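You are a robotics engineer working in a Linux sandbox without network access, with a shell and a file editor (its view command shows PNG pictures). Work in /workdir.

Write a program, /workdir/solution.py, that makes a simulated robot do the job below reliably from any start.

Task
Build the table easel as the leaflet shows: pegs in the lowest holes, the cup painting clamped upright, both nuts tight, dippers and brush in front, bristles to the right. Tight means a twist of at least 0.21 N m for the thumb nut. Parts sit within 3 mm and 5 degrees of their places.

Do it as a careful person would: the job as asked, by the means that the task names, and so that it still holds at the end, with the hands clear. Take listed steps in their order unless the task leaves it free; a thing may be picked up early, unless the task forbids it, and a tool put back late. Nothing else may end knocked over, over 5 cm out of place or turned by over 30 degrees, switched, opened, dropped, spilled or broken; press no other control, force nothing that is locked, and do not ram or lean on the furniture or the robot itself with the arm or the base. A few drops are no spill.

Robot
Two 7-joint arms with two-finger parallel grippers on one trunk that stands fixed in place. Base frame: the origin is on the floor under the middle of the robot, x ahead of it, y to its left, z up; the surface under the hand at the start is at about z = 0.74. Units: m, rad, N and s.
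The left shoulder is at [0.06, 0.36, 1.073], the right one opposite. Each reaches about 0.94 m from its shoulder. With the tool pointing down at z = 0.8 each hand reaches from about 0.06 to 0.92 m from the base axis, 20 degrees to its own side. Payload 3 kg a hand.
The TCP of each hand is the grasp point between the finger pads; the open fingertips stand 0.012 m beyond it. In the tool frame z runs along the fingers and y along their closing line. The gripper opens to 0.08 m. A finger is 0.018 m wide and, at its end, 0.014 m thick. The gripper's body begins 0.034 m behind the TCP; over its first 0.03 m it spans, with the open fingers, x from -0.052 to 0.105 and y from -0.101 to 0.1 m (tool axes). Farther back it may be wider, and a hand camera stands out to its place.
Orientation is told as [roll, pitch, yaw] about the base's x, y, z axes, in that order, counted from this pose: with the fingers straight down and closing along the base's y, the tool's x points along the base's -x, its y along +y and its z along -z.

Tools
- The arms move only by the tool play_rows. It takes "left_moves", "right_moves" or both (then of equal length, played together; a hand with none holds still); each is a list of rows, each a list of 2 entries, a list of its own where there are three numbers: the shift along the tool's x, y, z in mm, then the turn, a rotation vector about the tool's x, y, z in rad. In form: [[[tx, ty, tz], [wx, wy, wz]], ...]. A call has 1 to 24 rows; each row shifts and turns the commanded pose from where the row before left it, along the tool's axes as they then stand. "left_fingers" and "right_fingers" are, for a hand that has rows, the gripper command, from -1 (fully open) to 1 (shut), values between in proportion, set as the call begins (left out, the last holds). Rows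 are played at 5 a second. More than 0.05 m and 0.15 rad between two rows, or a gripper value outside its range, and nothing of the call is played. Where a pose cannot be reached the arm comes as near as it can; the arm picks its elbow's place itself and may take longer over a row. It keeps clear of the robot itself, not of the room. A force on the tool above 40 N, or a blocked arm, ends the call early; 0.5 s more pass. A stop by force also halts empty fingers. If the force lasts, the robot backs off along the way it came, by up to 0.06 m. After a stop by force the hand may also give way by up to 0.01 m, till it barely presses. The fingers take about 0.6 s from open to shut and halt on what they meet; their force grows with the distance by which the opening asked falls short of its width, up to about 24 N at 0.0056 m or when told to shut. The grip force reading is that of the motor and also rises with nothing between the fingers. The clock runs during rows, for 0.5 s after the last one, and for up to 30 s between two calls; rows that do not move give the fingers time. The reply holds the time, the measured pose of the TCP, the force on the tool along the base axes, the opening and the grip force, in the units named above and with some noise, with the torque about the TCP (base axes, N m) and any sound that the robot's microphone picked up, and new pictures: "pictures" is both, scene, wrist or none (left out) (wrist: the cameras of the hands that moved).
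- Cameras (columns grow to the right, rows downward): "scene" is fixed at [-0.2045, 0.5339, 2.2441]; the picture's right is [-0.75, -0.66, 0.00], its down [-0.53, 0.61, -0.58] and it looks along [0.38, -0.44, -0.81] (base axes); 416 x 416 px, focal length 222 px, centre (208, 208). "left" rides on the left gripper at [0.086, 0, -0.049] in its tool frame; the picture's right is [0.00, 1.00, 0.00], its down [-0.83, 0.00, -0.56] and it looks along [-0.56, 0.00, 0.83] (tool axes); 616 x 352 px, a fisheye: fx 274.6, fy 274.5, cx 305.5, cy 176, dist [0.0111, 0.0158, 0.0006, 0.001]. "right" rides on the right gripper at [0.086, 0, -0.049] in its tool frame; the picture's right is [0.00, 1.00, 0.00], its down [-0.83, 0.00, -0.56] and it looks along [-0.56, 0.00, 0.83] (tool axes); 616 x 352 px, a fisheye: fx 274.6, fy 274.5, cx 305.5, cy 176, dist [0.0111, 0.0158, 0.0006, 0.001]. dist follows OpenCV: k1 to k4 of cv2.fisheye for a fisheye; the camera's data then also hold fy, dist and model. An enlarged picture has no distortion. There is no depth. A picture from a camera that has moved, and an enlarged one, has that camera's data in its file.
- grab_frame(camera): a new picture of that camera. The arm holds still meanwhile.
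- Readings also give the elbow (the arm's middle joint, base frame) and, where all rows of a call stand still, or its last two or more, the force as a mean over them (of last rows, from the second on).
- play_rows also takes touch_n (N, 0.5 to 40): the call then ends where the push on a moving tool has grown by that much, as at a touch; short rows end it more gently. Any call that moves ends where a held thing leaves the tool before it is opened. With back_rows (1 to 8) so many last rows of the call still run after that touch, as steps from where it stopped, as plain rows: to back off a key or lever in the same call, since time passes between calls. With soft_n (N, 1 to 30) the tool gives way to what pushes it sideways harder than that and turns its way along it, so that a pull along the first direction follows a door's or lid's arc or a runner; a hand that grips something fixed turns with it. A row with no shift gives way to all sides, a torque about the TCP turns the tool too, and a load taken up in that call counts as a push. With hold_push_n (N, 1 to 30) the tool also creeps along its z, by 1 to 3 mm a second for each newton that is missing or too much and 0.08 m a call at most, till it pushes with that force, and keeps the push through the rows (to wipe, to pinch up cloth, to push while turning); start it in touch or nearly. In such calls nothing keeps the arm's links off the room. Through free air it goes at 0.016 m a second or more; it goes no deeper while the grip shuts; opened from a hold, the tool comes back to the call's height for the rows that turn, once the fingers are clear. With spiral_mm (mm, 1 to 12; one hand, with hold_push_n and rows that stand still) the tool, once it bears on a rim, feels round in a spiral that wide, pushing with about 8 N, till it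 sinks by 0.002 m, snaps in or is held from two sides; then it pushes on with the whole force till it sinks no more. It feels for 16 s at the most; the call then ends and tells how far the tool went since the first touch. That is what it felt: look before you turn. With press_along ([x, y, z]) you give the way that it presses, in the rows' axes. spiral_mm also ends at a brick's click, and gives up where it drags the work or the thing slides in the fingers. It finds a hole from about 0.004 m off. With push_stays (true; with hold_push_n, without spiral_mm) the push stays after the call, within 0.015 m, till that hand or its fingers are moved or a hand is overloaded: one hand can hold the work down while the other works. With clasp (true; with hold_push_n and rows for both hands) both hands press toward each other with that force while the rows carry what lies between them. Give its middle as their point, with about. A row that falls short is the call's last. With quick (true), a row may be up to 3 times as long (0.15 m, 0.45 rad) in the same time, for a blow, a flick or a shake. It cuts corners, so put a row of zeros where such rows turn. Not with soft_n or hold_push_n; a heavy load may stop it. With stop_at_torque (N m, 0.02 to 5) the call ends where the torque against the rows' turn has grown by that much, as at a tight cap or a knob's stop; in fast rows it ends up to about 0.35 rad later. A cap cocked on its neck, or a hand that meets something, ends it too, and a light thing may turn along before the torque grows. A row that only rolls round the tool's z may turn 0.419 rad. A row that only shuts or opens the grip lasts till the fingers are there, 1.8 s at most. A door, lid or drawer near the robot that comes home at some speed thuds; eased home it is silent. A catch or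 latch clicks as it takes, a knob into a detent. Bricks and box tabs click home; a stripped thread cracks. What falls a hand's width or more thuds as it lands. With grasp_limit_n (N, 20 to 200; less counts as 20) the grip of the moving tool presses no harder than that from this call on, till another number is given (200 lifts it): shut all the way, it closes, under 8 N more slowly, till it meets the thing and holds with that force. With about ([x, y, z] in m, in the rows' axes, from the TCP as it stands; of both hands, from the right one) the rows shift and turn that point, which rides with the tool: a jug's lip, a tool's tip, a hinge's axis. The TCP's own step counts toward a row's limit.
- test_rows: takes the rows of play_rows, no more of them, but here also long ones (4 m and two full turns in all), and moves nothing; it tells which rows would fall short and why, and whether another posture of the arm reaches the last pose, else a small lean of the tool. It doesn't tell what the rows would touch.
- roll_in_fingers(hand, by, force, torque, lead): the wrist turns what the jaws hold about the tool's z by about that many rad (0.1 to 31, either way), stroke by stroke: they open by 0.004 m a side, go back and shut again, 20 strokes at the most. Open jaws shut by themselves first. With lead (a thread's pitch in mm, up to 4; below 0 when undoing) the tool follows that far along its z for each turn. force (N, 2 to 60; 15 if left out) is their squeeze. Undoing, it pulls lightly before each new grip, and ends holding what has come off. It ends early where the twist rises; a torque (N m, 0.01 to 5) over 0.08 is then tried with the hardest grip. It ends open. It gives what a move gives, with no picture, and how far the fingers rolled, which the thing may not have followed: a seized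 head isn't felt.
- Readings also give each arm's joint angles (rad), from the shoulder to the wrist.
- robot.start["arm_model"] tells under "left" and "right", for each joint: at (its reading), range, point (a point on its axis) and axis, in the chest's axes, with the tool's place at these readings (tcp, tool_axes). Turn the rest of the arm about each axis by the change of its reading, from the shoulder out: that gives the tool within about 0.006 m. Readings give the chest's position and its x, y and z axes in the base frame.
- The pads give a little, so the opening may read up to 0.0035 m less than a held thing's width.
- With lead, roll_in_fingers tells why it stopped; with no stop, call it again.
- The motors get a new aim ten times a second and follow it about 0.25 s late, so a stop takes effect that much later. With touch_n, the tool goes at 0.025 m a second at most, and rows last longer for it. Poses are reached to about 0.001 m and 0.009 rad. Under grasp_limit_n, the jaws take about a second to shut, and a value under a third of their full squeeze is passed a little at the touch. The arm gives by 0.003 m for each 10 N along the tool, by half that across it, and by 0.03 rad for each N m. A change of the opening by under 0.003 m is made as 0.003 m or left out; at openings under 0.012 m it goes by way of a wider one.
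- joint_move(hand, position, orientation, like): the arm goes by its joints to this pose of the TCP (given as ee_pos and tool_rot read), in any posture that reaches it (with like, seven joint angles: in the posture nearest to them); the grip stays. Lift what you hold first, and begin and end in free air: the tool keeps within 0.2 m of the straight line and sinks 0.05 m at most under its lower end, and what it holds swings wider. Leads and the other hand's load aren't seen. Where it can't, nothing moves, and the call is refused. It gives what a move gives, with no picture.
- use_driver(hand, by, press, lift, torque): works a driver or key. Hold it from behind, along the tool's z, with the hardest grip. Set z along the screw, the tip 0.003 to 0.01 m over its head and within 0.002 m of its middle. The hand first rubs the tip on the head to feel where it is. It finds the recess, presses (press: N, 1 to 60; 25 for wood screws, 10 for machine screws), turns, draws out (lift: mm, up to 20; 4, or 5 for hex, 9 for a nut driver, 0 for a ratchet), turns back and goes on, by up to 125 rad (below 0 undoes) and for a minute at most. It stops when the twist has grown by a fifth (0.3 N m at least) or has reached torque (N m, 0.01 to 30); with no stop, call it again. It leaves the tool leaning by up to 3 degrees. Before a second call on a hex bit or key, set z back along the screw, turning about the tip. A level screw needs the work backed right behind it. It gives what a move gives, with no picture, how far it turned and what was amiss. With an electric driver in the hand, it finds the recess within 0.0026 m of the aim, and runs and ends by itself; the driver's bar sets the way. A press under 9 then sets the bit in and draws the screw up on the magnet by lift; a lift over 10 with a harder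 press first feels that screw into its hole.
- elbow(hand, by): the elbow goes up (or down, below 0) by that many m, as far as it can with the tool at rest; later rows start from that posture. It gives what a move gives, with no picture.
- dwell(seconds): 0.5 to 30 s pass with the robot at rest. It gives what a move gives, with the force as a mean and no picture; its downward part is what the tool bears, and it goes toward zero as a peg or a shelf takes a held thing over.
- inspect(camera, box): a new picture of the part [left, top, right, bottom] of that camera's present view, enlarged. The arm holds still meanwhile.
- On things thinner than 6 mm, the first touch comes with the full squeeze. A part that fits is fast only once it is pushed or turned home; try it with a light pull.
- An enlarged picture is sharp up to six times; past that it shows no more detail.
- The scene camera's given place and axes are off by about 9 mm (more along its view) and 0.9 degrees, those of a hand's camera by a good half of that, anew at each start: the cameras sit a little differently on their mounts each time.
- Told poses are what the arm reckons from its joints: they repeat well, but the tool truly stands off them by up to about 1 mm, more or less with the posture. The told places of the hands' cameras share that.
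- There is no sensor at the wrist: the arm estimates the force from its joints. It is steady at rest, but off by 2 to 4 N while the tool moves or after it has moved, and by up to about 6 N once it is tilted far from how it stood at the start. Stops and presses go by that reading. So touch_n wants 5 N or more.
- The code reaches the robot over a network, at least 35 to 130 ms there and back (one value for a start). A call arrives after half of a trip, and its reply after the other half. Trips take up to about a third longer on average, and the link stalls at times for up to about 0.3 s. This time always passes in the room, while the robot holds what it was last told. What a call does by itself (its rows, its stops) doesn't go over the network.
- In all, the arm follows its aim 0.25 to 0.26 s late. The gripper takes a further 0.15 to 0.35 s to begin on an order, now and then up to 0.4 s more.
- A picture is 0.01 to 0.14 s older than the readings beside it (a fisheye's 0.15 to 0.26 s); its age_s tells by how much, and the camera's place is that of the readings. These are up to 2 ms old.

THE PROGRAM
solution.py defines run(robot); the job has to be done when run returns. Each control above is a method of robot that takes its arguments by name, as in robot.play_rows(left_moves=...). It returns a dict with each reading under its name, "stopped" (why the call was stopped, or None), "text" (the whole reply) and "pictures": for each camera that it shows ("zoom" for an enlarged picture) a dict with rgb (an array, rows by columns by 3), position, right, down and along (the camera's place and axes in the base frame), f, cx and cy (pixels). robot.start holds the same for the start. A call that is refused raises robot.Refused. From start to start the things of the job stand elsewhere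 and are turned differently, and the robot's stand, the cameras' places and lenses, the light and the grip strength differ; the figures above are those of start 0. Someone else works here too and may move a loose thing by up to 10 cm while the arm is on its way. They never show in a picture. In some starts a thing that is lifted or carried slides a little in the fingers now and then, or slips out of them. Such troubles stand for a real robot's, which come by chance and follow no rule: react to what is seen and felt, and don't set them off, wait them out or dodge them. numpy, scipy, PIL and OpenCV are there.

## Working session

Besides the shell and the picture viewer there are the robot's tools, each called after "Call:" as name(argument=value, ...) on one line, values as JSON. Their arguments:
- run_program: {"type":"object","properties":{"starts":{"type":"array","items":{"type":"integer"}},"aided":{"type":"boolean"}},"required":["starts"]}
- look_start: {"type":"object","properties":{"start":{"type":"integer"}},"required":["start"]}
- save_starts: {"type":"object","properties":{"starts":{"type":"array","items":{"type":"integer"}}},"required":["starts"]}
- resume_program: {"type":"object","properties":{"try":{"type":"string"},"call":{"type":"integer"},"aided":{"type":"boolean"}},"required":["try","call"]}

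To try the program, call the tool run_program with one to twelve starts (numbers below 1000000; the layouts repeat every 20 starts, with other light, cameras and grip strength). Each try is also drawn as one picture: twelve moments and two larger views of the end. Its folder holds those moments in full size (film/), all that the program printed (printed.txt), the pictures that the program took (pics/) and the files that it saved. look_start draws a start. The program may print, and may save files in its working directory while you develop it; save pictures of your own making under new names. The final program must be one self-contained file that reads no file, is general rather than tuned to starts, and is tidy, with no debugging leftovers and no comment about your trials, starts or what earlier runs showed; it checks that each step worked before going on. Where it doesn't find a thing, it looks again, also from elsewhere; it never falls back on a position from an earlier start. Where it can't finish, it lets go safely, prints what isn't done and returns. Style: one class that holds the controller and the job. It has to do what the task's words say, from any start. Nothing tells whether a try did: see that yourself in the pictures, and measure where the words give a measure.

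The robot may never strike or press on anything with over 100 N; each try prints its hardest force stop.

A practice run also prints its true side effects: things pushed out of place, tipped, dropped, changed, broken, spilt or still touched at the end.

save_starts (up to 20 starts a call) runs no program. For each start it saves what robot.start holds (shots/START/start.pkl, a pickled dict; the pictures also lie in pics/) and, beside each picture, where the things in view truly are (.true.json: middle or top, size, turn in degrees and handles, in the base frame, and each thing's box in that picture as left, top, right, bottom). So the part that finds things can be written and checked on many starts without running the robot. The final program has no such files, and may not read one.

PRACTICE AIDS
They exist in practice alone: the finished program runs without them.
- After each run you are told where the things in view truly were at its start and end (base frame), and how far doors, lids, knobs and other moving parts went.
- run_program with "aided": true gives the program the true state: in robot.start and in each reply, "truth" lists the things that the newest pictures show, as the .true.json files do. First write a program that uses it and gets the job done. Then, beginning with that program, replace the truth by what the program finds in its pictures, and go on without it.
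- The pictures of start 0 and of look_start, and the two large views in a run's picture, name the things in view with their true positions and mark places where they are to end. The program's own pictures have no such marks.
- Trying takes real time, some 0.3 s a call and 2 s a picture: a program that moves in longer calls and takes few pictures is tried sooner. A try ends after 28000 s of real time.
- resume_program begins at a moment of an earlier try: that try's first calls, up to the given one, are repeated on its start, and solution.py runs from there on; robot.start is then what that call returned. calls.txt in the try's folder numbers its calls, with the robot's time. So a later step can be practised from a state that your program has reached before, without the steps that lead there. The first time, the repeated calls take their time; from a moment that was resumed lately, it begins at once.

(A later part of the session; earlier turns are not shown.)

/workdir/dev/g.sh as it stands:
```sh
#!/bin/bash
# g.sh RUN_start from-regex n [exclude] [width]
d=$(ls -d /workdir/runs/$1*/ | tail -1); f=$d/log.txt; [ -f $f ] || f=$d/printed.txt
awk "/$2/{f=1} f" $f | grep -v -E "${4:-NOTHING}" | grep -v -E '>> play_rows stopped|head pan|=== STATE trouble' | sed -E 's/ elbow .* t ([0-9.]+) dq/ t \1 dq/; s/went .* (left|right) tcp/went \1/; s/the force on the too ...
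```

Call:
run_program(starts=[119,129,131,133,130,132,121,123,125,120,136,122])

```text
start 119: the program ran to its end; ended at 1254 s after 558 calls; force stops 0; side effects: none; picture: runs/042_start119/film.png
truly, at the start (base frame, m): easel foot middle [0.741, 0.001, 0.771], turned -13.0 degrees; easel upright middle [0.903, 0.387, 0.877], turned -93.0 degrees; ledge peg middle [0.798, -0.168, 0.768], turned -93.0 degrees; thick washer middle [0.79, -0.298, 0.763], turned -93.0 degrees; small steel dipper middle [0.705, -0.293, 0.767], turned -93.0 degrees; easel upright middle [0.898, 0.287, 0.877], turned -93.0 degrees; ledge peg middle [0.794, -0.228, 0.768], turned -93.0 degrees; thick washer middle [0.787, -0.358, 0.763], turned -93.0 degrees; small steel dipper middle [0.702, -0.353, 0.767], turned -93.0 degrees; dark easel ledge middle [0.618, 0.29, 0.762], turned -70.0 degrees; small cup painting middle [0.876, -0.273, 0.817], turned -93.0 degrees; easel clamp bar middle [0.763, 0.291, 0.761], turned -90.0 degrees; easel head rail middle [0.833, 0.326, 0.758], turned -93.0 degrees; black study brush middle [0.627, -0.249, 0.768], turned -93.0 degrees; thumb nut middle [0.712, -0.164, 0.76], turned -93.0 degrees; thumb nut middle [0.709, -0.223, 0.76], turned -93.0 degrees
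truly, at the end (base frame, m): easel foot middle [0.68, 0.03, 0.771], turned -63.0 degrees; easel upright middle [0.666, 0.135, 0.877], turned 117.0 degrees; ledge peg middle [0.75, -0.046, 0.801], turned -62.0 degrees; thick washer middle [0.757, -0.043, 0.984], turned -78.0 degrees; small steel dipper middle [0.635, 0.052, 0.773], turned -96.0 degrees; easel upright middle [0.757, -0.043, 0.877], turned -63.0 degrees; ledge peg middle [0.658, 0.131, 0.801], turned -63.0 degrees; thick washer middle [0.665, 0.135, 0.984], turned -48.0 degrees; small steel dipper middle [0.671, -0.019, 0.773], turned -36.0 degrees; dark easel ledge middle [0.701, 0.041, 0.818], turned -63.0 degrees; small cup painting middle [0.697, 0.039, 0.876], turned -63.0 degrees; easel clamp bar middle [0.704, 0.042, 0.944], turned -63.0 degrees; easel head rail middle [0.711, 0.046, 0.977], turned 117.0 degrees; black study brush middle [0.622, -0.003, 0.79], turned -63.0 degrees; thumb nut middle [0.666, 0.135, 0.994], turned -71.0 degrees; thumb nut middle [0.757, -0.043, 0.994], turned -88.0 degrees
[247] !!! Trying again: the clamp slipped out of the fingers.
[379] !!! Trying again: the left washer stopped 10 mm short.
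[556] The easel is built.

start 129: the program ran to its end; ended at 684 s after 367 calls; force stops 0; side effects: none; picture: runs/042_start129/film.png
truly, at the start (base frame, m): easel foot middle [0.699, 0.11, 0.771], turned 0.0 degrees; easel upright middle [0.868, 0.475, 0.877], turned -90.0 degrees; ledge peg middle [0.794, -0.085, 0.768], turned -90.0 degrees; thick washer middle [0.794, -0.215, 0.763], turned -90.0 degrees; small steel dipper middle [0.709, -0.215, 0.767], turned -90.0 degrees; easel upright middle [0.868, 0.375, 0.877], turned -90.0 degrees; ledge peg middle [0.794, -0.145, 0.768], turned -90.0 degrees; thick washer middle [0.794, -0.275, 0.763], turned -90.0 degrees; small steel dipper middle [0.709, -0.275, 0.767], turned -90.0 degrees; dark easel ledge middle [0.627, 0.386, 0.763], turned 80.0 degrees; small cup painting middle [0.879, -0.185, 0.817], turned -90.0 degrees; easel clamp bar middle [0.73, 0.41, 0.761], turned -90.0 degrees; easel head rail middle [0.801, 0.41, 0.758], turned -90.0 degrees; black study brush middle [0.629, -0.176, 0.768], turned -90.0 degrees; thumb nut middle [0.709, -0.085, 0.76], turned -90.0 degrees; thumb nut middle [0.728, -0.164, 0.76], turned -14.0 degrees
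truly, at the end (base frame, m): easel foot middle [0.667, 0.106, 0.771], turned -61.0 degrees; easel upright middle [0.649, 0.211, 0.877], turned 119.0 degrees; ledge peg middle [0.74, 0.032, 0.801], turned -61.0 degrees; thick washer middle [0.74, -0.059, 0.753], turned -81.0 degrees; small steel dipper middle [0.709, -0.215, 0.767], turned -90.0 degrees; easel upright middle [0.746, 0.036, 0.877], turned -61.0 degrees; ledge peg middle [0.642, 0.207, 0.801], turned -62.0 degrees; thick washer middle [0.794, -0.275, 0.763], turned -90.0 degrees; small steel dipper middle [0.709, -0.275, 0.767], turned -90.0 degrees; dark easel ledge middle [0.688, 0.118, 0.818], turned -61.0 degrees; small cup painting middle [0.681, 0.115, 0.876], turned -61.0 degrees; easel clamp bar middle [0.69, 0.119, 0.943], turned -61.0 degrees; easel head rail middle [0.698, 0.123, 0.977], turned -61.0 degrees; black study brush middle [0.629, -0.175, 0.768], turned -90.0 degrees; thumb nut middle [0.709, -0.085, 0.76], turned -90.0 degrees; thumb nut middle [0.726, -0.164, 0.76], turned -13.0 degrees
[78] !!! Trying again: the right upright is not where it should be.
[246] !!! Trying again: the painting stopped 7 mm short.
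[350] !!! Trying again: the right washer slipped out of the fingers.
[353] !!! Trying again: no hand can bring the right washer to its seat.
[355] !!! Trying again: no hand can bring the right washer to its seat.
[357] !!! Trying again: no hand can bring the right washer to its seat.
[359] !!! Trying again: no hand can bring the right washer to its seat.
[361] !!! Trying again: no hand can bring the right washer to its seat.
[363] !!! Trying again: no hand can bring the right washer to its seat.
[365] !!! Giving up: no hand can bring the right washer to its seat. Not done: right washer, left washer, right nut, left nut, right dipper, left dipper, brush.

start 131: the program ran to its end; ended at 1428 s after 638 calls; force stops 0; side effects: none; picture: runs/042_start131/film.png
truly, at the start (base frame, m): easel foot middle [0.793, -0.035, 0.771], turned -1.0 degrees; easel upright middle [0.88, 0.397, 0.877], turned -90.0 degrees; ledge peg middle [0.808, -0.163, 0.768], turned -90.0 degrees; thick washer middle [0.808, -0.293, 0.763], turned -90.0 degrees; small steel dipper middle [0.723, -0.294, 0.767], turned -90.0 degrees; easel upright middle [0.88, 0.297, 0.877], turned -90.0 degrees; ledge peg middle [0.808, -0.223, 0.768], turned -90.0 degrees; thick washer middle [0.808, -0.353, 0.763], turned -90.0 degrees; small steel dipper middle [0.723, -0.354, 0.767], turned -90.0 degrees; dark easel ledge middle [0.647, 0.254, 0.763], turned 9.0 degrees; small cup painting middle [0.893, -0.263, 0.817], turned -90.0 degrees; easel clamp bar middle [0.74, 0.454, 0.761], turned -89.0 degrees; easel head rail middle [0.813, 0.332, 0.758], turned -90.0 degrees; black study brush middle [0.643, -0.254, 0.768], turned -90.0 degrees; thumb nut middle [0.706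, -0.156, 0.76], turned 26.0 degrees; thumb nut middle [0.718, -0.241, 0.76], turned -99.0 degrees
truly, at the end (base frame, m): easel foot middle [0.689, 0.039, 0.771], turned -65.0 degrees; easel upright middle [0.679, 0.144, 0.877], turned 115.0 degrees; ledge peg middle [0.756, -0.04, 0.801], turned -65.0 degrees; thick washer middle [0.762, -0.037, 0.984], turned -111.0 degrees; small steel dipper middle [0.723, -0.294, 0.767], turned -90.0 degrees; easel upright middle [0.762, -0.037, 0.877], turned -65.0 degrees; ledge peg middle [0.672, 0.141, 0.8], turned -66.0 degrees; thick washer middle [0.679, 0.144, 0.984], turned -46.0 degrees; small steel dipper middle [0.723, -0.354, 0.767], turned -90.0 degrees; dark easel ledge middle [0.711, 0.049, 0.818], turned -65.0 degrees; small cup painting middle [0.701, 0.045, 0.876], turned -65.0 degrees; easel clamp bar middle [0.713, 0.05, 0.943], turned -65.0 degrees; easel head rail middle [0.721, 0.053, 0.977], turned -66.0 degrees; black study brush middle [0.643, -0.254, 0.768], turned -90.0 degrees; thumb nut middle [0.762, -0.037, 0.994], turned -11.0 degrees; thumb nut middle [0.679, 0.144, 0.994], turned -17.0 degrees
[375] !!! Trying again: the right nut is not between the fingers.
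[448] !!! Trying again: the left nut does not get tight.
[458] !!! Trying again: the left nut is not where it was put.
[486] !!! Trying again: the left nut was not found.
[517] !!! Trying again: the left nut was not found.
[546] !!! Trying again: the left nut was not found.
[575] !!! Trying again: the left nut was not found.
[606] !!! Trying again: the left nut was not found.
[636] !!! Giving up: the left nut was not found. Not done: left nut, right dipper, left dipper, brush.

start 133: the program ran to its end; ended at 1250 s after 523 calls; force stops 0; side effects: none; picture: runs/042_start133/film.png
truly, at the start (base frame, m): easel foot middle [0.793, 0.029, 0.771], turned 178.0 degrees; easel upright middle [0.875, 0.382, 0.877], turned -91.0 degrees; ledge peg middle [0.795, -0.177, 0.768], turned -91.0 degrees; thick washer middle [0.793, -0.307, 0.763], turned -91.0 degrees; small steel dipper middle [0.721, -0.312, 0.767], turned 96.0 degrees; easel upright middle [0.874, 0.282, 0.877], turned -91.0 degrees; ledge peg middle [0.794, -0.237, 0.768], turned -91.0 degrees; thick washer middle [0.792, -0.367, 0.763], turned -91.0 degrees; small steel dipper middle [0.707, -0.366, 0.767], turned -91.0 degrees; dark easel ledge middle [0.648, 0.32, 0.763], turned -91.0 degrees; small cup painting middle [0.878, -0.278, 0.817], turned -91.0 degrees; easel clamp bar middle [0.72, 0.344, 0.761], turned 86.0 degrees; easel head rail middle [0.807, 0.318, 0.758], turned -91.0 degrees; black study brush middle [0.628, -0.265, 0.768], turned -91.0 degrees; thumb nut middle [0.719, -0.162, 0.76], turned -60.0 degrees; thumb nut middle [0.709, -0.236, 0.76], turned -91.0 degrees
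truly, at the end (base frame, m): easel foot middle [0.671, 0.017, 0.771], turned -60.0 degrees; easel upright middle [0.652, 0.121, 0.877], turned 120.0 degrees; ledge peg middle [0.745, -0.055, 0.801], turned -59.0 degrees; thick washer middle [0.752, -0.051, 0.984], turned -59.0 degrees; small steel dipper middle [0.625, 0.036, 0.773], turned 96.0 degrees; easel upright middle [0.752, -0.051, 0.877], turned -60.0 degrees; ledge peg middle [0.644, 0.117, 0.801], turned -60.0 degrees; thick washer middle [0.652, 0.121, 0.984], turned -47.0 degrees; small steel dipper middle [0.666, -0.032, 0.773], turned -91.0 degrees; dark easel ledge middle [0.692, 0.03, 0.818], turned -60.0 degrees; small cup painting middle [0.688, 0.028, 0.876], turned -60.0 degrees; easel clamp bar middle [0.694, 0.031, 0.944], turned -60.0 degrees; easel head rail middle [0.702, 0.035, 0.977], turned -60.0 degrees; black study brush middle [0.615, -0.018, 0.79], turned -60.0 degrees; thumb nut middle [0.652, 0.121, 0.994], turned -97.0 degrees; thumb nut middle [0.752, -0.051, 0.994], turned -81.0 degrees
[186] !!! Trying again: the left hand did not get there (stopped in row 9 (left hand): the held thing left the tool; the commanded pose is now the measured one).
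[187] !!! Trying again: the clamp slipped out of the fingers.
[398] !!! Trying again: the left nut is not where it was.
[521] The easel is built.

start 130: the program ran to its end; ended at 1220 s after 512 calls; force stops 0; side effects: none; picture: runs/042_start130/film.png
truly, at the start (base frame, m): easel foot middle [0.676, -0.012, 0.771], turned 13.0 degrees; easel upright middle [0.893, 0.382, 0.877], turned -94.0 degrees; ledge peg middle [0.775, -0.171, 0.768], turned -94.0 degrees; thick washer middle [0.764, -0.3, 0.763], turned -94.0 degrees; small steel dipper middle [0.68, -0.294, 0.767], turned -94.0 degrees; easel upright middle [0.885, 0.282, 0.877], turned -94.0 degrees; ledge peg middle [0.77, -0.23, 0.768], turned -94.0 degrees; thick washer middle [0.76, -0.36, 0.763], turned -94.0 degrees; small steel dipper middle [0.675, -0.353, 0.767], turned -94.0 degrees; dark easel ledge middle [0.661, 0.3, 0.763], turned 76.0 degrees; small cup painting middle [0.851, -0.277, 0.817], turned -94.0 degrees; easel clamp bar middle [0.749, 0.328, 0.761], turned -94.0 degrees; easel head rail middle [0.821, 0.322, 0.758], turned -94.0 degrees; black study brush middle [0.603, -0.248, 0.768], turned -94.0 degrees; thumb nut middle [0.672, -0.165, 0.76], turned -2.0 degrees; thumb nut middle [0.685, -0.224, 0.76], turned -94.0 degrees
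truly, at the end (base frame, m): easel foot middle [0.662, 0.032, 0.771], turned -65.0 degrees; easel upright middle [0.652, 0.137, 0.877], turned 115.0 degrees; ledge peg middle [0.73, -0.047, 0.801], turned -64.0 degrees; thick washer middle [0.737, -0.043, 0.984], turned 12.0 degrees; small steel dipper middle [0.618, 0.056, 0.773], turned -117.0 degrees; easel upright middle [0.737, -0.043, 0.877], turned -65.0 degrees; ledge peg middle [0.644, 0.134, 0.801], turned -64.0 degrees; thick washer middle [0.652, 0.138, 0.984], turned -20.0 degrees; small steel dipper middle [0.652, -0.016, 0.773], turned -114.0 degrees; dark easel ledge middle [0.684, 0.042, 0.818], turned -65.0 degrees; small cup painting middle [0.681, 0.04, 0.876], turned -65.0 degrees; easel clamp bar middle [0.687, 0.044, 0.944], turned -65.0 degrees; easel head rail middle [0.695, 0.047, 0.977], turned 115.0 degrees; black study brush middle [0.602, 0.004, 0.79], turned -65.0 degrees; thumb nut middle [0.737, -0.043, 0.994], turned 2.0 degrees; thumb nut middle [0.652, 0.138, 0.994], turned -78.0 degrees
[509] The easel is built.

start 132: the program ran to its end; ended at 268 s after 131 calls; force stops 0; side effects: none; picture: runs/042_start132/film.png
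truly, at the start (base frame, m): easel foot middle [0.731, 0.076, 0.771], turned 144.0 degrees; easel upright middle [0.904, 0.444, 0.877], turned -93.0 degrees; ledge peg middle [0.796, -0.11, 0.768], turned -93.0 degrees; thick washer middle [0.788, -0.24, 0.763], turned -93.0 degrees; small steel dipper middle [0.703, -0.235, 0.767], turned -93.0 degrees; easel upright middle [0.898, 0.345, 0.877], turned -93.0 degrees; ledge peg middle [0.793, -0.17, 0.768], turned -93.0 degrees; thick washer middle [0.785, -0.3, 0.763], turned -93.0 degrees; small steel dipper middle [0.7, -0.295, 0.767], turned -93.0 degrees; dark easel ledge middle [0.632, 0.413, 0.763], turned 106.0 degrees; small cup painting middle [0.875, -0.215, 0.817], turned -93.0 degrees; easel clamp bar middle [0.762, 0.388, 0.761], turned -93.0 degrees; easel head rail middle [0.833, 0.383, 0.758], turned -93.0 degrees; black study brush middle [0.626, -0.19, 0.768], turned -93.0 degrees; thumb nut middle [0.731, -0.11, 0.76], turned 31.0 degrees; thumb nut middle [0.708, -0.165, 0.76], turned -93.0 degrees
truly, at the end (base frame, m): easel foot middle [0.675, 0.068, 0.771], turned -63.0 degrees; easel upright middle [0.661, 0.173, 0.877], turned 117.0 degrees; ledge peg middle [0.796, -0.11, 0.768], turned -93.0 degrees; thick washer middle [0.788, -0.24, 0.763], turned -93.0 degrees; small steel dipper middle [0.703, -0.235, 0.767], turned -93.0 degrees; easel upright middle [0.752, -0.005, 0.877], turned -63.0 degrees; ledge peg middle [0.793, -0.17, 0.768], turned -93.0 degrees; thick washer middle [0.785, -0.3, 0.763], turned -93.0 degrees; small steel dipper middle [0.7, -0.295, 0.767], turned -93.0 degrees; dark easel ledge middle [0.632, 0.413, 0.763], turned 106.0 degrees; small cup painting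 middle [0.875, -0.215, 0.817], turned -93.0 degrees; easel clamp bar middle [0.762, 0.388, 0.761], turned -93.0 degrees; easel head rail middle [0.833, 0.383, 0.758], turned -93.0 degrees; black study brush middle [0.626, -0.19, 0.768], turned -93.0 degrees; thumb nut middle [0.731, -0.11, 0.76], turned 31.0 degrees; thumb nut middle [0.708, -0.165, 0.76], turned -93.0 degrees
[115] !!! Trying again: no hand can bring the right peg to its seat.
[117] !!! Trying again: no hand can bring the right peg to its seat.
[119] !!! Trying again: no hand can bring the right peg to its seat.
[121] !!! Trying again: no hand can bring the right peg to its seat.
[123] !!! Trying again: no hand can bring the right peg to its seat.
[125] !!! Trying again: no hand can bring the right peg to its seat.
[127] !!! Trying again: no hand can bring the right peg to its seat.
[129] !!! Giving up: no hand can bring the right peg to its seat. Not done: right peg, left peg, ledge, painting, clamp, rail, right washer, left washer, right nut, left nut, right dipper, left dipper, brush.

start 121: the program ran to its end; ended at 1188 s after 503 calls; force stops 0; side effects: none; picture: runs/042_start121/film.png
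truly, at the start (base frame, m): easel foot middle [0.748, -0.045, 0.771], turned 25.0 degrees; easel upright middle [0.91, 0.337, 0.877], turned -95.0 degrees; ledge peg middle [0.788, -0.215, 0.768], turned -95.0 degrees; thick washer middle [0.776, -0.344, 0.763], turned -95.0 degrees; small steel dipper middle [0.692, -0.337, 0.767], turned -95.0 degrees; easel upright middle [0.901, 0.237, 0.877], turned -95.0 degrees; ledge peg middle [0.783, -0.275, 0.768], turned -95.0 degrees; thick washer middle [0.771, -0.404, 0.763], turned -95.0 degrees; small steel dipper middle [0.687, -0.397, 0.767], turned -95.0 degrees; dark easel ledge middle [0.638, 0.301, 0.763], turned 94.0 degrees; small cup painting middle [0.864, -0.322, 0.817], turned -95.0 degrees; easel clamp bar middle [0.754, 0.33, 0.761], turned 75.0 degrees; easel head rail middle [0.837, 0.278, 0.758], turned -95.0 degrees; black study brush middle [0.615, -0.291, 0.768], turned -95.0 degrees; thumb nut middle [0.703, -0.208, 0.76], turned -95.0 degrees; thumb nut middle [0.698, -0.267, 0.76], turned -95.0 degrees
truly, at the end (base frame, m): easel foot middle [0.679, 0.025, 0.771], turned -95.0 degrees; easel upright middle [0.723, 0.122, 0.877], turned -95.0 degrees; ledge peg middle [0.697, -0.077, 0.801], turned -96.0 degrees; thick washer middle [0.705, -0.078, 0.984], turned -46.0 degrees; small steel dipper middle [0.646, -0.011, 0.773], turned -70.0 degrees; easel upright middle [0.704, -0.077, 0.877], turned -95.0 degrees; ledge peg middle [0.714, 0.123, 0.8], turned -94.0 degrees; thick washer middle [0.722, 0.122, 0.984], turned -19.0 degrees; small steel dipper middle [0.653, 0.068, 0.773], turned -131.0 degrees; dark easel ledge middle [0.703, 0.024, 0.818], turned -95.0 degrees; small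 cup painting middle [0.696, 0.025, 0.876], turned -95.0 degrees; easel clamp bar middle [0.705, 0.023, 0.943], turned -95.0 degrees; easel head rail middle [0.714, 0.023, 0.977], turned -95.0 degrees; black study brush middle [0.611, 0.027, 0.79], turned -96.0 degrees; thumb nut middle [0.722, 0.122, 0.994], turned -118.0 degrees; thumb nut middle [0.704, -0.077, 0.994], turned -91.0 degrees
[501] The easel is built.

start 123: the program ran to its end; ended at 1325 s after 523 calls; force stops 0; side effects: none; picture: runs/042_start123/film.png
truly, at the start (base frame, m): easel foot middle [0.693, -0.003, 0.771], turned 88.0 degrees; easel upright middle [0.889, 0.367, 0.877], turned -91.0 degrees; ledge peg middle [0.808, -0.192, 0.768], turned -91.0 degrees; thick washer middle [0.806, -0.322, 0.763], turned -91.0 degrees; small steel dipper middle [0.721, -0.321, 0.767], turned -91.0 degrees; easel upright middle [0.887, 0.267, 0.877], turned -91.0 degrees; ledge peg middle [0.807, -0.252, 0.768], turned -91.0 degrees; thick washer middle [0.806, -0.382, 0.763], turned -91.0 degrees; small steel dipper middle [0.721, -0.381, 0.767], turned -91.0 degrees; dark easel ledge middle [0.599, 0.353, 0.76], turned -87.0 degrees; small cup painting middle [0.891, -0.293, 0.817], turned -91.0 degrees; easel clamp bar middle [0.745, 0.331, 0.761], turned 85.0 degrees; easel head rail middle [0.821, 0.303, 0.758], turned -91.0 degrees; black study brush middle [0.642, -0.28, 0.768], turned -91.0 degrees; thumb nut middle [0.706, -0.18, 0.76], turned 99.0 degrees; thumb nut middle [0.708, -0.258, 0.76], turned -137.0 degrees
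truly, at the end (base frame, m): easel foot middle [0.684, 0.021, 0.771], turned -76.0 degrees; easel upright middle [0.694, 0.127, 0.877], turned -76.0 degrees; ledge peg middle [0.735, -0.069, 0.801], turned -77.0 degrees; thick washer middle [0.742, -0.067, 0.984], turned -62.0 degrees; small steel dipper middle [0.646, 0.053, 0.773], turned -107.0 degrees; easel upright middle [0.742, -0.067, 0.877], turned -76.0 degrees; ledge peg middle [0.685, 0.125, 0.801], turned -77.0 degrees; thick washer middle [0.693, 0.126, 0.984], turned -40.0 degrees; small steel dipper middle [0.664, -0.025, 0.773], turned -46.0 degrees; dark easel ledge middle [0.707, 0.028, 0.818], turned -76.0 degrees; small cup painting middle [0.703, 0.027, 0.876], turned -76.0 degrees; easel clamp bar middle [0.71, 0.028, 0.944], turned -76.0 degrees; easel head rail middle [0.718, 0.03, 0.977], turned -76.0 degrees; black study brush middle [0.62, 0.001, 0.79], turned -76.0 degrees; thumb nut middle [0.742, -0.067, 0.994], turned 87.0 degrees; thumb nut middle [0.694, 0.127, 0.994], turned -143.0 degrees
[521] The easel is built.

start 125: the program ran to its end; ended at 1242 s after 537 calls; force stops 0; side effects: none; picture: runs/042_start125/film.png
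truly, at the start (base frame, m): easel foot middle [0.683, 0.085, 0.771], turned 94.0 degrees; easel upright middle [0.849, 0.479, 0.877], turned -88.0 degrees; ledge peg middle [0.798, -0.084, 0.768], turned -88.0 degrees; thick washer middle [0.802, -0.214, 0.763], turned -88.0 degrees; small steel dipper middle [0.719, -0.199, 0.767], turned 2.0 degrees; easel upright middle [0.853, 0.379, 0.877], turned -88.0 degrees; ledge peg middle [0.8, -0.144, 0.768], turned -88.0 degrees; thick washer middle [0.805, -0.273, 0.763], turned -88.0 degrees; small steel dipper middle [0.72, -0.277, 0.767], turned -88.0 degrees; dark easel ledge middle [0.621, 0.45, 0.763], turned 98.0 degrees; small cup painting middle [0.886, -0.18, 0.817], turned -88.0 degrees; easel clamp bar middle [0.713, 0.408, 0.761], turned -88.0 degrees; easel head rail middle [0.793, 0.498, 0.758], turned -77.0 degrees; black study brush middle [0.636, -0.18, 0.768], turned -88.0 degrees; thumb nut middle [0.712, -0.087, 0.76], turned -88.0 degrees; thumb nut middle [0.715, -0.147, 0.76], turned -88.0 degrees
truly, at the end (base frame, m): easel foot middle [0.66, 0.104, 0.771], turned -58.0 degrees; easel upright middle [0.637, 0.207, 0.877], turned 122.0 degrees; ledge peg middle [0.737, 0.034, 0.801], turned -57.0 degrees; thick washer middle [0.744, 0.038, 0.984], turned -84.0 degrees; small steel dipper middle [0.613, 0.122, 0.773], turned 19.0 degrees; easel upright middle [0.744, 0.038, 0.877], turned -58.0 degrees; ledge peg middle [0.63, 0.202, 0.801], turned -57.0 degrees; thick washer middle [0.637, 0.208, 0.984], turned -53.0 degrees; small steel dipper middle [0.656, 0.055, 0.773], turned -41.0 degrees; dark easel ledge middle [0.681, 0.117, 0.818], turned -58.0 degrees; small cup painting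 middle [0.676, 0.115, 0.876], turned -58.0 degrees; easel clamp bar middle [0.683, 0.118, 0.944], turned -58.0 degrees; easel head rail middle [0.69, 0.123, 0.977], turned -58.0 degrees; black study brush middle [0.604, 0.068, 0.79], turned -57.0 degrees; thumb nut middle [0.744, 0.039, 0.994], turned -92.0 degrees; thumb nut middle [0.637, 0.207, 0.994], turned -4.0 degrees
[284] !!! Trying again: the rail slipped out of the fingers.
[534] The easel is built.

start 120: the program ran to its end; ended at 1207 s after 515 calls; force stops 0; side effects: none; picture: runs/042_start120/film.png
truly, at the start (base frame, m): easel foot middle [0.7, 0.123, 0.771], turned -139.0 degrees; easel upright middle [0.878, 0.466, 0.877], turned -90.0 degrees; ledge peg middle [0.802, -0.094, 0.768], turned -90.0 degrees; thick washer middle [0.801, -0.224, 0.763], turned -90.0 degrees; small steel dipper middle [0.714, -0.233, 0.767], turned -11.0 degrees; easel upright middle [0.878, 0.366, 0.877], turned -90.0 degrees; ledge peg middle [0.802, -0.154, 0.768], turned -90.0 degrees; thick washer middle [0.801, -0.284, 0.763], turned -90.0 degrees; small steel dipper middle [0.716, -0.284, 0.767], turned -90.0 degrees; dark easel ledge middle [0.623, 0.485, 0.763], turned -106.0 degrees; small cup painting middle [0.886, -0.195, 0.817], turned -90.0 degrees; easel clamp bar middle [0.739, 0.401, 0.761], turned -90.0 degrees; easel head rail middle [0.811, 0.401, 0.758], turned -90.0 degrees; black study brush middle [0.636, -0.184, 0.768], turned -90.0 degrees; thumb nut middle [0.717, -0.094, 0.76], turned -90.0 degrees; thumb nut middle [0.716, -0.154, 0.76], turned -90.0 degrees
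truly, at the end (base frame, m): easel foot middle [0.673, 0.098, 0.771], turned -60.0 degrees; easel upright middle [0.653, 0.202, 0.878], turned 120.0 degrees; ledge peg middle [0.747, 0.025, 0.801], turned -59.0 degrees; thick washer middle [0.752, 0.027, 0.984], turned -75.0 degrees; small steel dipper middle [0.628, 0.118, 0.773], turned 4.0 degrees; easel upright middle [0.753, 0.028, 0.878], turned -60.0 degrees; ledge peg middle [0.646, 0.198, 0.8], turned -61.0 degrees; thick washer middle [0.652, 0.201, 0.984], turned -76.0 degrees; small steel dipper middle [0.668, 0.049, 0.773], turned -121.0 degrees; dark easel ledge middle [0.694, 0.11, 0.818], turned -60.0 degrees; small cup painting middle [0.688, 0.106, 0.876], turned -60.0 degrees; easel clamp bar middle [0.695, 0.11, 0.943], turned -60.0 degrees; easel head rail middle [0.702, 0.114, 0.977], turned 120.0 degrees; black study brush middle [0.616, 0.064, 0.79], turned -60.0 degrees; thumb nut middle [0.652, 0.201, 0.994], turned -128.0 degrees; thumb nut middle [0.752, 0.028, 0.994], turned -81.0 degrees
[512] The easel is built.

start 136: the program ran to its end; ended at 1336 s after 539 calls; force stops 0; side effects: none; picture: runs/042_start136/film.png
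truly, at the start (base frame, m): easel foot middle [0.696, -0.136, 0.771], turned -24.0 degrees; easel upright middle [0.894, 0.259, 0.877], turned -95.0 degrees; ledge peg middle [0.773, -0.292, 0.768], turned -95.0 degrees; thick washer middle [0.761, -0.422, 0.763], turned -95.0 degrees; small steel dipper middle [0.677, -0.415, 0.767], turned -95.0 degrees; easel upright middle [0.886, 0.16, 0.877], turned -95.0 degrees; ledge peg middle [0.768, -0.352, 0.768], turned -95.0 degrees; thick washer middle [0.756, -0.482, 0.763], turned -95.0 degrees; small steel dipper middle [0.672, -0.474, 0.767], turned -95.0 degrees; dark easel ledge middle [0.615, 0.301, 0.761], turned 87.0 degrees; small cup painting middle [0.849, -0.399, 0.817], turned -95.0 degrees; easel clamp bar middle [0.749, 0.273, 0.761], turned 81.0 degrees; easel head rail middle [0.822, 0.2, 0.758], turned -95.0 degrees; black study brush middle [0.6, -0.368, 0.768], turned -95.0 degrees; thumb nut middle [0.688, -0.285, 0.76], turned -95.0 degrees; thumb nut middle [0.683, -0.345, 0.76], turned -95.0 degrees
truly, at the end (base frame, m): easel foot middle [0.668, -0.012, 0.771], turned -95.0 degrees; easel upright middle [0.712, 0.084, 0.877], turned -95.0 degrees; ledge peg middle [0.688, -0.114, 0.801], turned -94.0 degrees; thick washer middle [0.695, -0.115, 0.984], turned -68.0 degrees; small steel dipper middle [0.641, 0.03, 0.773], turned -52.0 degrees; easel upright middle [0.695, -0.115, 0.877], turned -95.0 degrees; ledge peg middle [0.703, 0.085, 0.801], turned -94.0 degrees; thick washer middle [0.712, 0.084, 0.984], turned -16.0 degrees; small steel dipper middle [0.635, -0.049, 0.773], turned -130.0 degrees; dark easel ledge middle [0.693, -0.014, 0.818], turned -95.0 degrees; small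 cup painting middle [0.687, -0.013, 0.876], turned -95.0 degrees; easel clamp bar middle [0.695, -0.015, 0.944], turned -95.0 degrees; easel head rail middle [0.704, -0.016, 0.977], turned -95.0 degrees; black study brush middle [0.602, -0.009, 0.79], turned -95.0 degrees; thumb nut middle [0.695, -0.114, 0.994], turned -77.0 degrees; thumb nut middle [0.712, 0.084, 0.994], turned 175.0 degrees
[406] !!! Trying again: the left nut is not between the fingers.
[537] The easel is built.

start 122: the program ran to its end; ended at 1338 s after 540 calls; force stops 0; side effects: none; picture: runs/042_start122/film.png
truly, at the start (base frame, m): easel foot middle [0.795, -0.076, 0.771], turned 82.0 degrees; easel upright middle [0.884, 0.305, 0.877], turned -90.0 degrees; ledge peg middle [0.812, -0.255, 0.768], turned -90.0 degrees; thick washer middle [0.811, -0.385, 0.763], turned -90.0 degrees; small steel dipper middle [0.737, -0.365, 0.767], turned 15.0 degrees; easel upright middle [0.885, 0.205, 0.877], turned -90.0 degrees; ledge peg middle [0.812, -0.315, 0.768], turned -90.0 degrees; thick washer middle [0.812, -0.445, 0.763], turned -90.0 degrees; small steel dipper middle [0.727, -0.446, 0.767], turned -90.0 degrees; dark easel ledge middle [0.594, 0.204, 0.761], turned -72.0 degrees; small cup painting middle [0.896, -0.355, 0.817], turned -90.0 degrees; easel clamp bar middle [0.746, 0.24, 0.761], turned -90.0 degrees; easel head rail middle [0.817, 0.24, 0.758], turned -90.0 degrees; black study brush middle [0.646, -0.346, 0.768], turned -90.0 degrees; thumb nut middle [0.735, -0.272, 0.76], turned -169.0 degrees; thumb nut middle [0.726, -0.316, 0.76], turned -90.0 degrees
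truly, at the end (base frame, m): easel foot middle [0.68, -0.045, 0.771], turned -75.0 degrees; easel upright middle [0.688, 0.06, 0.877], turned -75.0 degrees; ledge peg middle [0.733, -0.134, 0.801], turned -76.0 degrees; thick washer middle [0.74, -0.133, 0.984], turned 15.0 degrees; small steel dipper middle [0.641, -0.013, 0.773], turned 167.0 degrees; easel upright middle [0.74, -0.132, 0.877], turned -75.0 degrees; ledge peg middle [0.68, 0.058, 0.801], turned -75.0 degrees; thick washer middle [0.688, 0.06, 0.984], turned -60.0 degrees; small steel dipper middle [0.661, -0.092, 0.773], turned -75.0 degrees; dark easel ledge middle [0.703, -0.039, 0.818], turned -75.0 degrees; small cup painting middle [0.698, -0.04, 0.876], turned -75.0 degrees; easel clamp bar middle [0.705, -0.038, 0.944], turned -75.0 degrees; easel head rail middle [0.715, -0.037, 0.977], turned -75.0 degrees; black study brush middle [0.616, -0.065, 0.79], turned -75.0 degrees; thumb nut middle [0.74, -0.132, 0.994], turned 154.0 degrees; thumb nut middle [0.688, 0.06, 0.994], turned -66.0 degrees
[538] The easel is built.
```

```bash
cd /workdir; cp solution.py dev/sol_042.py; dev/g.sh 042_start129 'TAKE right washer' 40 'XXX' 200
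```

```text
[341] TAKE right washer right 2.7 [ 792.29 -215.56 771.38] [ 0. -10. 14.96] opening 34
[342] went right [ 783. -219. 825.] tw -41 lean 0.01 t 627.4 dq 0.01
[343] fit v67 WASHER share 0.89 score 0.88 n 106 change [ 2.28 0.47 -2.02 -0.53 -0.15 -0. ]
[343] obs right washer [ 793.83 -214.75 761.91] [-0.15 0. 14.96]
[344] play right {'right_fingers': 0.15000000000000002} to [ 787.43 -216.35 800.83] err [-0.03 1.15 0.27] [-0.09 -0.47 -1.25] F [-0.6 -0.3 -0.2] w 33.5
[345] play right {'touch_n': 7} to [ 792.48 -215.08 771.29] err [0.32 1.38 1.21] [-0.09 -0.47 -1.25] F [ 0.7 -0.8 0. ] w 33.5
[346] fingers right 0 20.7 21.1 F [ 0.7 -1. -0.1]
[347] play right {} to [ 792.48 -215.08 791.29] err [0.12 0.98 0.81] [-0.09 -0.47 -1.25] F [ 0.5 0. -0.9] w 20.7
[347] PUT right washer
[348] went left [ 410. 404. 1123.] tw 38 lean 0.00 t 637.6 dq 0.0
[350] >> joint_move heard: thud
[350] >> joint_move stopped (right hand): the held thing left the tool; the commanded pose is now the measured one
[350] STOP stopped (right hand): the held thing left the tool; the commanded pose is now the measured one
[350] !!! Trying again: the right washer slipped out of the fingers.
[350] SEEK right washer [731.6 -64.19 987.12] [ 0.25 -0.8 24.33]
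[351] went right [ 658. -106. 1034.] tw -38 lean 0.02 t 642.5 dq 0.03
[352] fingers right 80.0 80.0 0.1 F [-0.6 -0.1 -2.3]
[353] detect [0.73 0.36 0.33 0.27 0.26 0.25]
[353] found right washer [739.87 -58.44 752. ] [0. 0. 0.]
[353] sought right washer loose [739.87 -58.44 752. ] [0. 0. 0.]
[353] !!! Trying again: no hand can bring the right washer to its seat.
[353] SEEK right washer [739.87 -58.44 752. ] [0. 0. 0.]
[354] went right [ 718. -140. 1034.] tw 9 lean 0.13 t 649.2 dq 0.02
[355] detect [0.73 0.33 0.32 0.31 0.28 0.23]
[355] found right washer [738.89 -57.85 752. ] [0. 0. 0.]
[355] sought right washer loose [738.89 -57.85 752. ] [0. 0. 0.]
[355] !!! Trying again: no hand can bring the right washer to its seat.
[355] SEEK right washer [738.89 -57.85 752. ] [0. 0. 0.]
[356] went right [ 762. -81. 1044.] tw 65 lean 0.31 t 654.6 dq 0.02
[357] detect [0.84 0.37 0.31 0.31 0.31 0.29]
[357] found right washer [736.87 -58.21 752. ] [ 0. 0. -0.]
[357] sought right washer loose [736.87 -58.21 752. ] [ 0. 0. -0.]
[357] !!! Trying again: no hand can bring the right washer to its seat.
[357] SEEK right washer [736.87 -58.21 752. ] [ 0. 0. -0.]
[358] went right [ 657. -36. 1034.] tw -86 lean 0.10 t 662.2 dq 0.01
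[359] detect [0.71 0.35 0.32 0.24 0.24 0.24]
[359] found right washer [739.79 -59.38 752. ] [ 0. 0. -0.]
[359] sought right washer loose [739.79 -59.38 752. ] [ 0. 0. -0.]
[359] !!! Trying again: no hand can bring the right washer to its seat.
[359] SEEK right washer [739.79 -59.38 752. ] [ 0. 0. -0.]
```

```bash
cd /workdir && dev/g.sh 042_start131 'TAKE right nut' 150 'XXX|detect|gap' 190
```

```text
[367] TAKE right nut right 2.0 [ 703.42 -157.28 769.76] [ 0. -15. 15.] opening 40
[369] went right [ 690. -161. 823.] tw -48 lean 0.01 t 682.5 dq 0.01
[370] fit v72 NUT share 0.88 score 0.85 n 128 change [-1.29 0.73 1.27 0.01 1.14 0. ]
[370] obs right nut [ 705.17 -156.2 752.15] [-0.01 0.58 15. ]
[371] play right {'right_fingers': 0.0} to [ 696.38 -158.55 798.98] err [ 0.72 -0.15 -0.28] [ 1.25 -4.27 -1.01] F [ 0.7 0.7 -0.8] w 39.8
[372] play right {'touch_n': 7} to [ 703.59 -156.62 769.93] err [0.41 0.62 0.27] [ 1.25 -4.27 -1.01] F [ 0.9 0.3 -0.3] w 39.8
[373] fingers right 0 0.0 24.1 F [ 0.9 0.3 -0.3]
[374] fingers right 40 40.2 0.1 F [ 0.9 0.3 -0.3]
[375] play right {} to [ 690.36 -160.16 823.19] err [-0.16 0.36 -0.19] [ 1.25 -4.27 -1.01] F [ 2.6 -1.1 -1.4] w 40.2
[375] !!! Trying again: the right nut is not between the fingers.
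[375] SEEK right nut [ 705.17 -156.2 752.15] [-0.01 0.58 15. ]
[376] went right [ 625. -178. 1034.] tw -48 lean 0.01 t 692.4 dq 0.01
[377] fingers right 80.0 80.0 0.1 F [ 0.4 -0.5 -3. ]
[378] found right nut [ 758.74 -128.1 752. ] [ 0. 0. -0.]
[378] sought right nut loose [ 758.74 -128.1 752. ] [ 0. 0. -0.]
[378] TAKE right nut right 2.2 [ 757.83 -129.67 769.76] [ 0. -15. 60.] opening 40
[380] went right [ 750. -142. 823.] tw -1 lean 0.18 t 697.9 dq 0.01
[381] fit v74 NUT share 0.86 score 0.83 n 128 change [-1.34 0.08 1.76 0.33 1.16 -0. ]
[381] obs right nut [ 759. -127.73 752.22] [ 0.14 0.59 60. ]
[382] play right {'right_fingers': 0.0} to [ 754.55 -135.66 799.06] err [-0.35 -0.64 -0.26] [ 3.51 1.66 -0.15] F [ 0.4 -0.1 0.3] w 40.2
[383] play right {'touch_n': 7} to [ 758.22 -129.16 770. ] err [-0.02 -0.74 0.8 ] [ 3.51 1.66 -0.15] F [-0.9 -0.5 -0.7] w 40.2
[384] fingers right 0 27.3 29.7 F [-1.2 -0.5 -0.7]
[385] play right {} to [ 758.22 -129.16 800. ] err [-0.32 -1.04 -0.2 ] [ 3.51 1.66 -0.15] F [ 0.5 -1.3 -2. ] w 27.3
[385] PUT right nut
[388] went right [ 758. -41. 1042.] tw -39 lean 0.03 t 710.5 dq 0.01
[389] play right {} to [ 758.9 -41.8 1028.09] err [-0.4 0.6 -0.39] [ 4.86 -1.6 0.22] F [ 0.4 -0.8 -1. ] w 27.3
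[390] fit v75 NUT share 0.93 score 0.89 n 74 change [-0.33 0.71 0.16 0.19 -0.27 -0.03]
[390] fit v75 UPRIGHT share 0.57 score 0.44 n 41 change [ 1.29 0.48 -0.51 -0.23 0.79 0.01]
[390] obs right nut [ 760.55 -39.75 1009.01] [ 0.09 -0.6 30.26]
[390] obs right upright [761.88 -37.81 756.63] [ 0.15 0.21 30.35]
[391] went left [ 655. 144. 1106.] tw 4 lean 0.50 t 714.3 dq 0.19
[392] fit v76 NUT share 0.70 score 0.66 n 54 change [ 1.01 1.98 1.16 0.07 -0.94 -0.01]
[392] fit v76 UPRIGHT share 0.84 score 0.67 n 32 change [-0.84 0.04 0.09 -0.03 -0.51 0. ]
[392] obs right nut [ 761.77 -39.2 1008.63] [ 0.1 -0.89 30.25]
[392] obs right upright [761.43 -38.03 756.88] [ 0.13 -0.21 30.35]
[393] went left [ 761. 171. 1107.] tw -39 lean 0.65 t 716.6 dq 0.03
[394] fit v77 NUT share 0.81 score 0.76 n 65 change [ 0.7 -0.02 1.76 0. -0.71 -0. ]
[394] fit v77 UPRIGHT share 0.87 score 0.81 n 56 change [ 0.82 -1.15 1.62 0.13 -0.27 0.26]
[394] obs right nut [ 761.9 -39.28 1008.72] [ 0.12 -1.06 30.24]
[394] obs right upright [761.61 -38.1 757.06] [ 0.13 -0.24 30.36]
[394] INHAND right nut [-0.82 0.05 0.82 -0.03 -0.69 0.03]
[395] play right {} to [ 757.94 -41.03 1027.19] err [-0.54 0.23 -0.29] [ 6.27 -2.3 -0.07] F [ 0.4 -0.8 -0.9] w 27.3
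[396] slide right {} by [ 0.45 -0.13 -3.72] left [-0.65 0.27 -0.62] F [ 1.2 -1.3 -0.4] w 27.3
[397] slide right {'touch_n': 6} by [-0.62 0.31 -9.62] left [ 0.58 -0.59 0.38] F [ 1. -0.3 -0.9] w 27.3
[398] STOP stopped in row 9 (right hand): touch
[398] slide right {'touch_n': 7.0} by [ 0.59 -0.56 -7.12] left [-0.21 -0.56 -4.02] F [1. 0. 1.] w 27.3
[399] fingers right 40 40.2 0.1 F [1.7 0.3 0.6]
[400] slide right {} by [-0.33 -0.74 33.48] left [ 0.07 -0.84 0.88] F [0.8 0.2 0.1] w 40.2
[401] went right [ 761. -39. 1044.] tw -39 lean 0.01 t 728.4 dq 0.02
[402] fingers right 80.0 80.0 0.1 F [ 1. -1.1 -0.7]
[403] fit v78 NUT share 0.80 score 0.75 n 127 change [-2.58 0.26 1.35 0.18 0.78 -0. ]
[403] obs right nut [760.58 -38.73 991.58] [-0.19 -0.35 30.27]
[404] play right {'right_fingers': 0.0} to [ 760.58 -38.73 1012.06] err [-1.18 -0.07 0.24] [ 4.49 5.48 -1. ] F [ 0.5 -0.1 -1. ] w 40.2
[405] >> roll_in_fingers fingers rolled: 17.0
[405] >> roll_in_fingers strokes: 7
[406] play right {'right_fingers': 0.0} to [ 760.58 -38.73 1009.35] err [ 0.52 -0.47 0.15] [ 4.87 3.7 -0.03] F [ 1.5 -0.9 -1.2] w 39.4
[407] >> roll_in_fingers fingers rolled: 16.406
[407] >> roll_in_fingers strokes: 6
[408] play right {'right_fingers': 0.0} to [ 760.58 -38.73 1006.74] err [-0.48 -0.47 -0.24] [ 3.84 0.44 -1.02] F [ 1.4 -0.6 -1.9] w 40.2
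[409] >> roll_in_fingers fingers rolled: 7.679
[409] >> roll_in_fingers strokes: 5
[409] >> roll_in_fingers stopped: the twist at the wrist rose to the torque asked for
[409] STOP the twist at the wrist rose to the torque asked for
[410] play right {} to [ 760.4 -39.3 1040.3] err [ 0.1 -0.3 -0.4] [0. 0. 0.] F [-0.2 0.7 -0.3] w 42.5
[411] went right [ 671. -39. 1151.] tw -74 lean 0.09 t 915.4 dq 0.05
[412] fingers right 80.0 79.60000000000001 0.0 F [ 0.9 0.5 -1.2]
[413] fit v79 NUT share 0.89 score 0.87 n 129 change [-2.13 1.49 1.31 0.64 0.35 0. ]
[413] fit v79 UPRIGHT share 0.00 score 0.00 n 0 change [0. 0. 0. 0. 0. 0.]
[413] obs right nut [760.43 -38.98 986.83] [ 0.36 -0.03 30.36]
[413] obs right upright [761.61 -38.1 757.06] [ 0.13 -0.24 30.36]
[413] off seat [-0.5 0.37 -0.23 0.23 0.21 0. ]
[413] === STATE right nut robot time 916.6 real 1563
[413] TAKE left nut right 2.3 [ 715.25 -239.95 769.76] [ 0. -15. -45.] opening 40
[415] went right [ 704. -230. 823.] tw -105 lean 0.22 t 920.4 dq 0.03
[416] fit v80 NUT share 0.80 score 0.79 n 128 change [-1.33 0.39 1.68 -0.02 1.1 0. ]
[416] obs left nut [ 717.02 -241.29 752.21] [ -0.03 0.54 -45. ]
[417] play right {'right_fingers': 0.0} to [ 710.59 -234.81 799.03] err [-0.29 0.51 0.37] [ 7.05 7.01 -0.92] F [ 1.8 -0.7 -1.3] w 39.8
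[418] play right {'touch_n': 7} to [ 715.87 -240.12 769.98] err [0.23 0.42 0.62] [ 7.05 7.01 -0.92] F [ 1.1 0.8 -0.6] w 39.8
[419] fingers right 0 26.9 30.1 F [ 1.1 0.6 -0.7]
[420] play right {} to [ 715.87 -240.12 799.98] err [-0.47 0.42 0.12] [ 7.05 7.01 -0.92] F [ 0.5 -0.5 -1.9] w 26.9
[420] PUT left nut
[421] went left [ 410. 403. 1123.] tw 38 lean 0.00 t 930.9 dq 0.01
[424] went right [ 656. 131. 1043.] tw -39 lean 0.03 t 937.2 dq 0.01
[425] play right {} to [ 656.89 131.12 1028.52] err [-0.29 0.28 0.28] [-0.8 3.94 -4.17] F [ 1.4 0.4 -0.4] w 26.9
[426] fit v81 NUT share 0.90 score 0.88 n 77 change [-0.72 1.1 0.33 0.44 -0.13 -0.06]
[426] fit v81 UPRIGHT share 0.77 score 0.63 n 34 change [-0.34 0.47 0. 0.05 -0.09 -0. ]
[426] obs left nut [ 657.97 133.27 1010.7 ] [-0.04 -0.28 45.73]
[426] obs left upright [659.94 133.81 757.27] [ 0.07 -0.37 30.51]
[427] went left [ 553. 317. 1108.] tw -19 lean 0.61 t 941.8 dq 0.02
[428] fit v82 NUT share 0.75 score 0.72 n 49 change [ 0.32 0.26 0.08 0.34 -0.57 -0.05]
[428] fit v82 UPRIGHT share 0.58 score 0.54 n 48 change [-2.18 -0.07 0. 0.12 0.51 -0.01]
[428] obs left nut [ 658.31 133.49 1010.72] [-0.02 -0.42 45.72]
[428] obs left upright [659.53 133.59 757.27] [ 0.08 -0.25 30.51]
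[429] went left [ 659. 311. 1159.] tw -49 lean 0.44 t 944.0 dq 0.12
[430] fit v83 NUT share 0.83 score 0.80 n 88 change [ 1.2 0.21 -0.02 0.15 -0.77 -0.02]
[430] fit v83 UPRIGHT share 0.90 score 0.70 n 49 change [ 0.65 -0.26 0. -0.09 -0.06 0.23]
[430] obs left nut [ 658.54 133.55 1010.77] [-0.01 -0.64 45.71]
[430] obs left upright [659.62 133.65 757.27] [ 0.06 -0.25 30.51]
[430] INHAND left nut [-0.34 0.26 -0.03 -0.05 -0.51 0.05]
[431] play right {} to [ 657.03 130.72 1026.41] err [-0.53 -0.22 0.29] [ 1.14 2.24 -3.37] F [ 1. -0.1 -1.4] w 26.9
[432] slide right {} by [ 0.55 0.28 -4.28] left [ 0.15 0.28 -0.08] F [ 1.3 -0.2 -0.2] w 26.9
[433] slide right {'touch_n': 6} by [ 0.18 0.31 -9.08] left [-0.02 -0.29 0.42] F [ 2. 0.5 -0.4] w 26.9
[434] slide right {'touch_n': 7.0} by [ 0.01 -0.27 -7.08] left [-0.49 -0.77 -4.28] F [2.1 0.4 6.1] w 26.9
[435] slide right {} by [-0.01 -0.01 2.25] left [0.09 0.09 2.25] F [2.1 0.8 3.1] w 26.9
[436] slide right {} by [-0. -0. 1.35] left [0.6 0.5 1.05] F [1.9 1.3 2.2] w 26.9
[437] fingers right 40 40.2 0.0 F [1.4 0.5 0.4]
[438] slide right {} by [ 0.04 -0.32 32.91] left [ 0.14 -0.42 -0.89] F [ 0.9 0.5 -0.2] w 40.2
[439] went right [ 409. -404. 1123.] tw -38 lean 0.00 t 959.1 dq 0.0
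[440] went left [ 658. 133. 1044.] tw 52 lean 0.00 t 962.4 dq 0.02
[441] fit v84 NUT share 0.80 score 0.76 n 127 change [-1. 0.33 1.46 0.6 0.61 -0. ]
[441] obs left nut [658.83 132.71 992.39] [ 0.08 -0.21 30.68]
[442] play left {'left_fingers': 0.0} to [ 658.83 132.71 1012.27] err [ 0.57 -0.01 -0.37] [-1.95 -1.09 1. ] F [-0.2 0.2 0.3] w 40.2
[443] >> roll_in_fingers fingers rolled: 17.0
[443] >> roll_in_fingers strokes: 7
[444] play left {'left_fingers': 0.0} to [ 658.83 132.71 1009.56] err [-0.73 -0.41 0.34] [-1.03 -2.34 -0.06] F [0.4 2.7 1. ] w 39.8
[445] >> roll_in_fingers fingers rolled: 17.0
[445] >> roll_in_fingers strokes: 7
[446] play left {'left_fingers': 0.0} to [ 658.83 132.71 1006.86] err [-0.03 0.09 0.14] [-2.6 0.9 0.08] F [0.5 0.1 1.5] w 41.7
[447] >> roll_in_fingers fingers rolled: 9.791
[447] >> roll_in_fingers strokes: 4
[447] >> roll_in_fingers stopped: the grip shut on nothing
[447] STOP the grip shut on nothing
[448] play left {} to [ 659.2 133.6 1040.1] err [-1. -0.2 -0.6] [0. 0. 0.] F [ 0.8 -0.6 -0.9] w 0.0
[448] !!! Trying again: the left nut does not get tight.
[450] went left [ 659. 133. 1044.] tw 51 lean 0.01 t 1156.9 dq 0.01
[451] fingers left 80.0 80.0 0.1 F [-0.9 1. 2. ]
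[452] fit v85 NUT share 0.32 score 0.30 n 127 change [ 2.36 1.07 0.37 0.15 0.22 -0. ]
[452] obs left nut [658.83 132.71 992.39] [ 0.08 -0.21 30.68]
[453] went left [ 570. 222. 1128.] tw 12 lean 0.25 t 1160.7 dq 0.01
[454] fit v86 NUT share 0.36 score 0.32 n 129 change [-2.76 1.79 -3.59 -0.42 -0.15 -0. ]
[454] fit v86 UPRIGHT share 0.50 score 0.49 n 15 change [ 2.1 0.72 0. -0.22 1.59 -0.1 ]
[454] obs left nut [658.83 132.71 992.39] [ 0.08 -0.21 30.68]
[454] obs left upright [659.62 133.65 757.27] [ 0.06 -0.25 30.51]
[455] went left [ 581. 178. 1156.] tw 34 lean 0.04 t 1162.6 dq 0.04
[456] fit v87 NUT share 0.38 score 0.32 n 129 change [-3.11 -2.4 -2.99 -0.8 -0.01 -0. ]
[456] fit v87 UPRIGHT share 0.00 score 0.00 n 0 change [0. 0. 0. 0. 0. 0.]
[456] obs left nut [658.83 132.71 992.39] [ 0.08 -0.21 30.68]
[456] obs left upright [659.62 133.65 757.27] [ 0.06 -0.25 30.51]
[457] went left [ 526. 210. 1091.] tw 32 lean 0.19 t 1164.8 dq 0.02
[458] fit v88 NUT share 0.36 score 0.32 n 130 change [ 2.78 3.73 -2.38 -0.24 1.62 -0. ]
[458] fit v88 UPRIGHT share 0.44 score 0.44 n 27 change [ 1.49 1.3 0. -0.51 1.32 0.04]
[458] obs left nut [658.83 132.71 992.39] [ 0.08 -0.21 30.68]
[458] obs left upright [659.62 133.65 757.27] [ 0.06 -0.25 30.51]
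[458] !!! Trying again: the left nut is not where it was put.
[458] SEEK left nut [658.83 132.71 992.39] [ 0.08 -0.21 30.68]
[459] went left [ 581. 178. 1147.] tw 34 lean 0.04 t 1167.1 dq 0.02
[460] fit v89 NUT share 0.41 score 0.34 n 129 change [-0.71 -1.02 -2.96 -0.21 -0.95 -0. ]
[461] went left [ 630. 149. 1045.] tw 37 lean 0.05 t 1169.1 dq 0.0
[462] found left nut NOT
[463] went left [ 578. 112. 1035.] tw 83 lean 0.10 t 1171.7 dq 0.04
```

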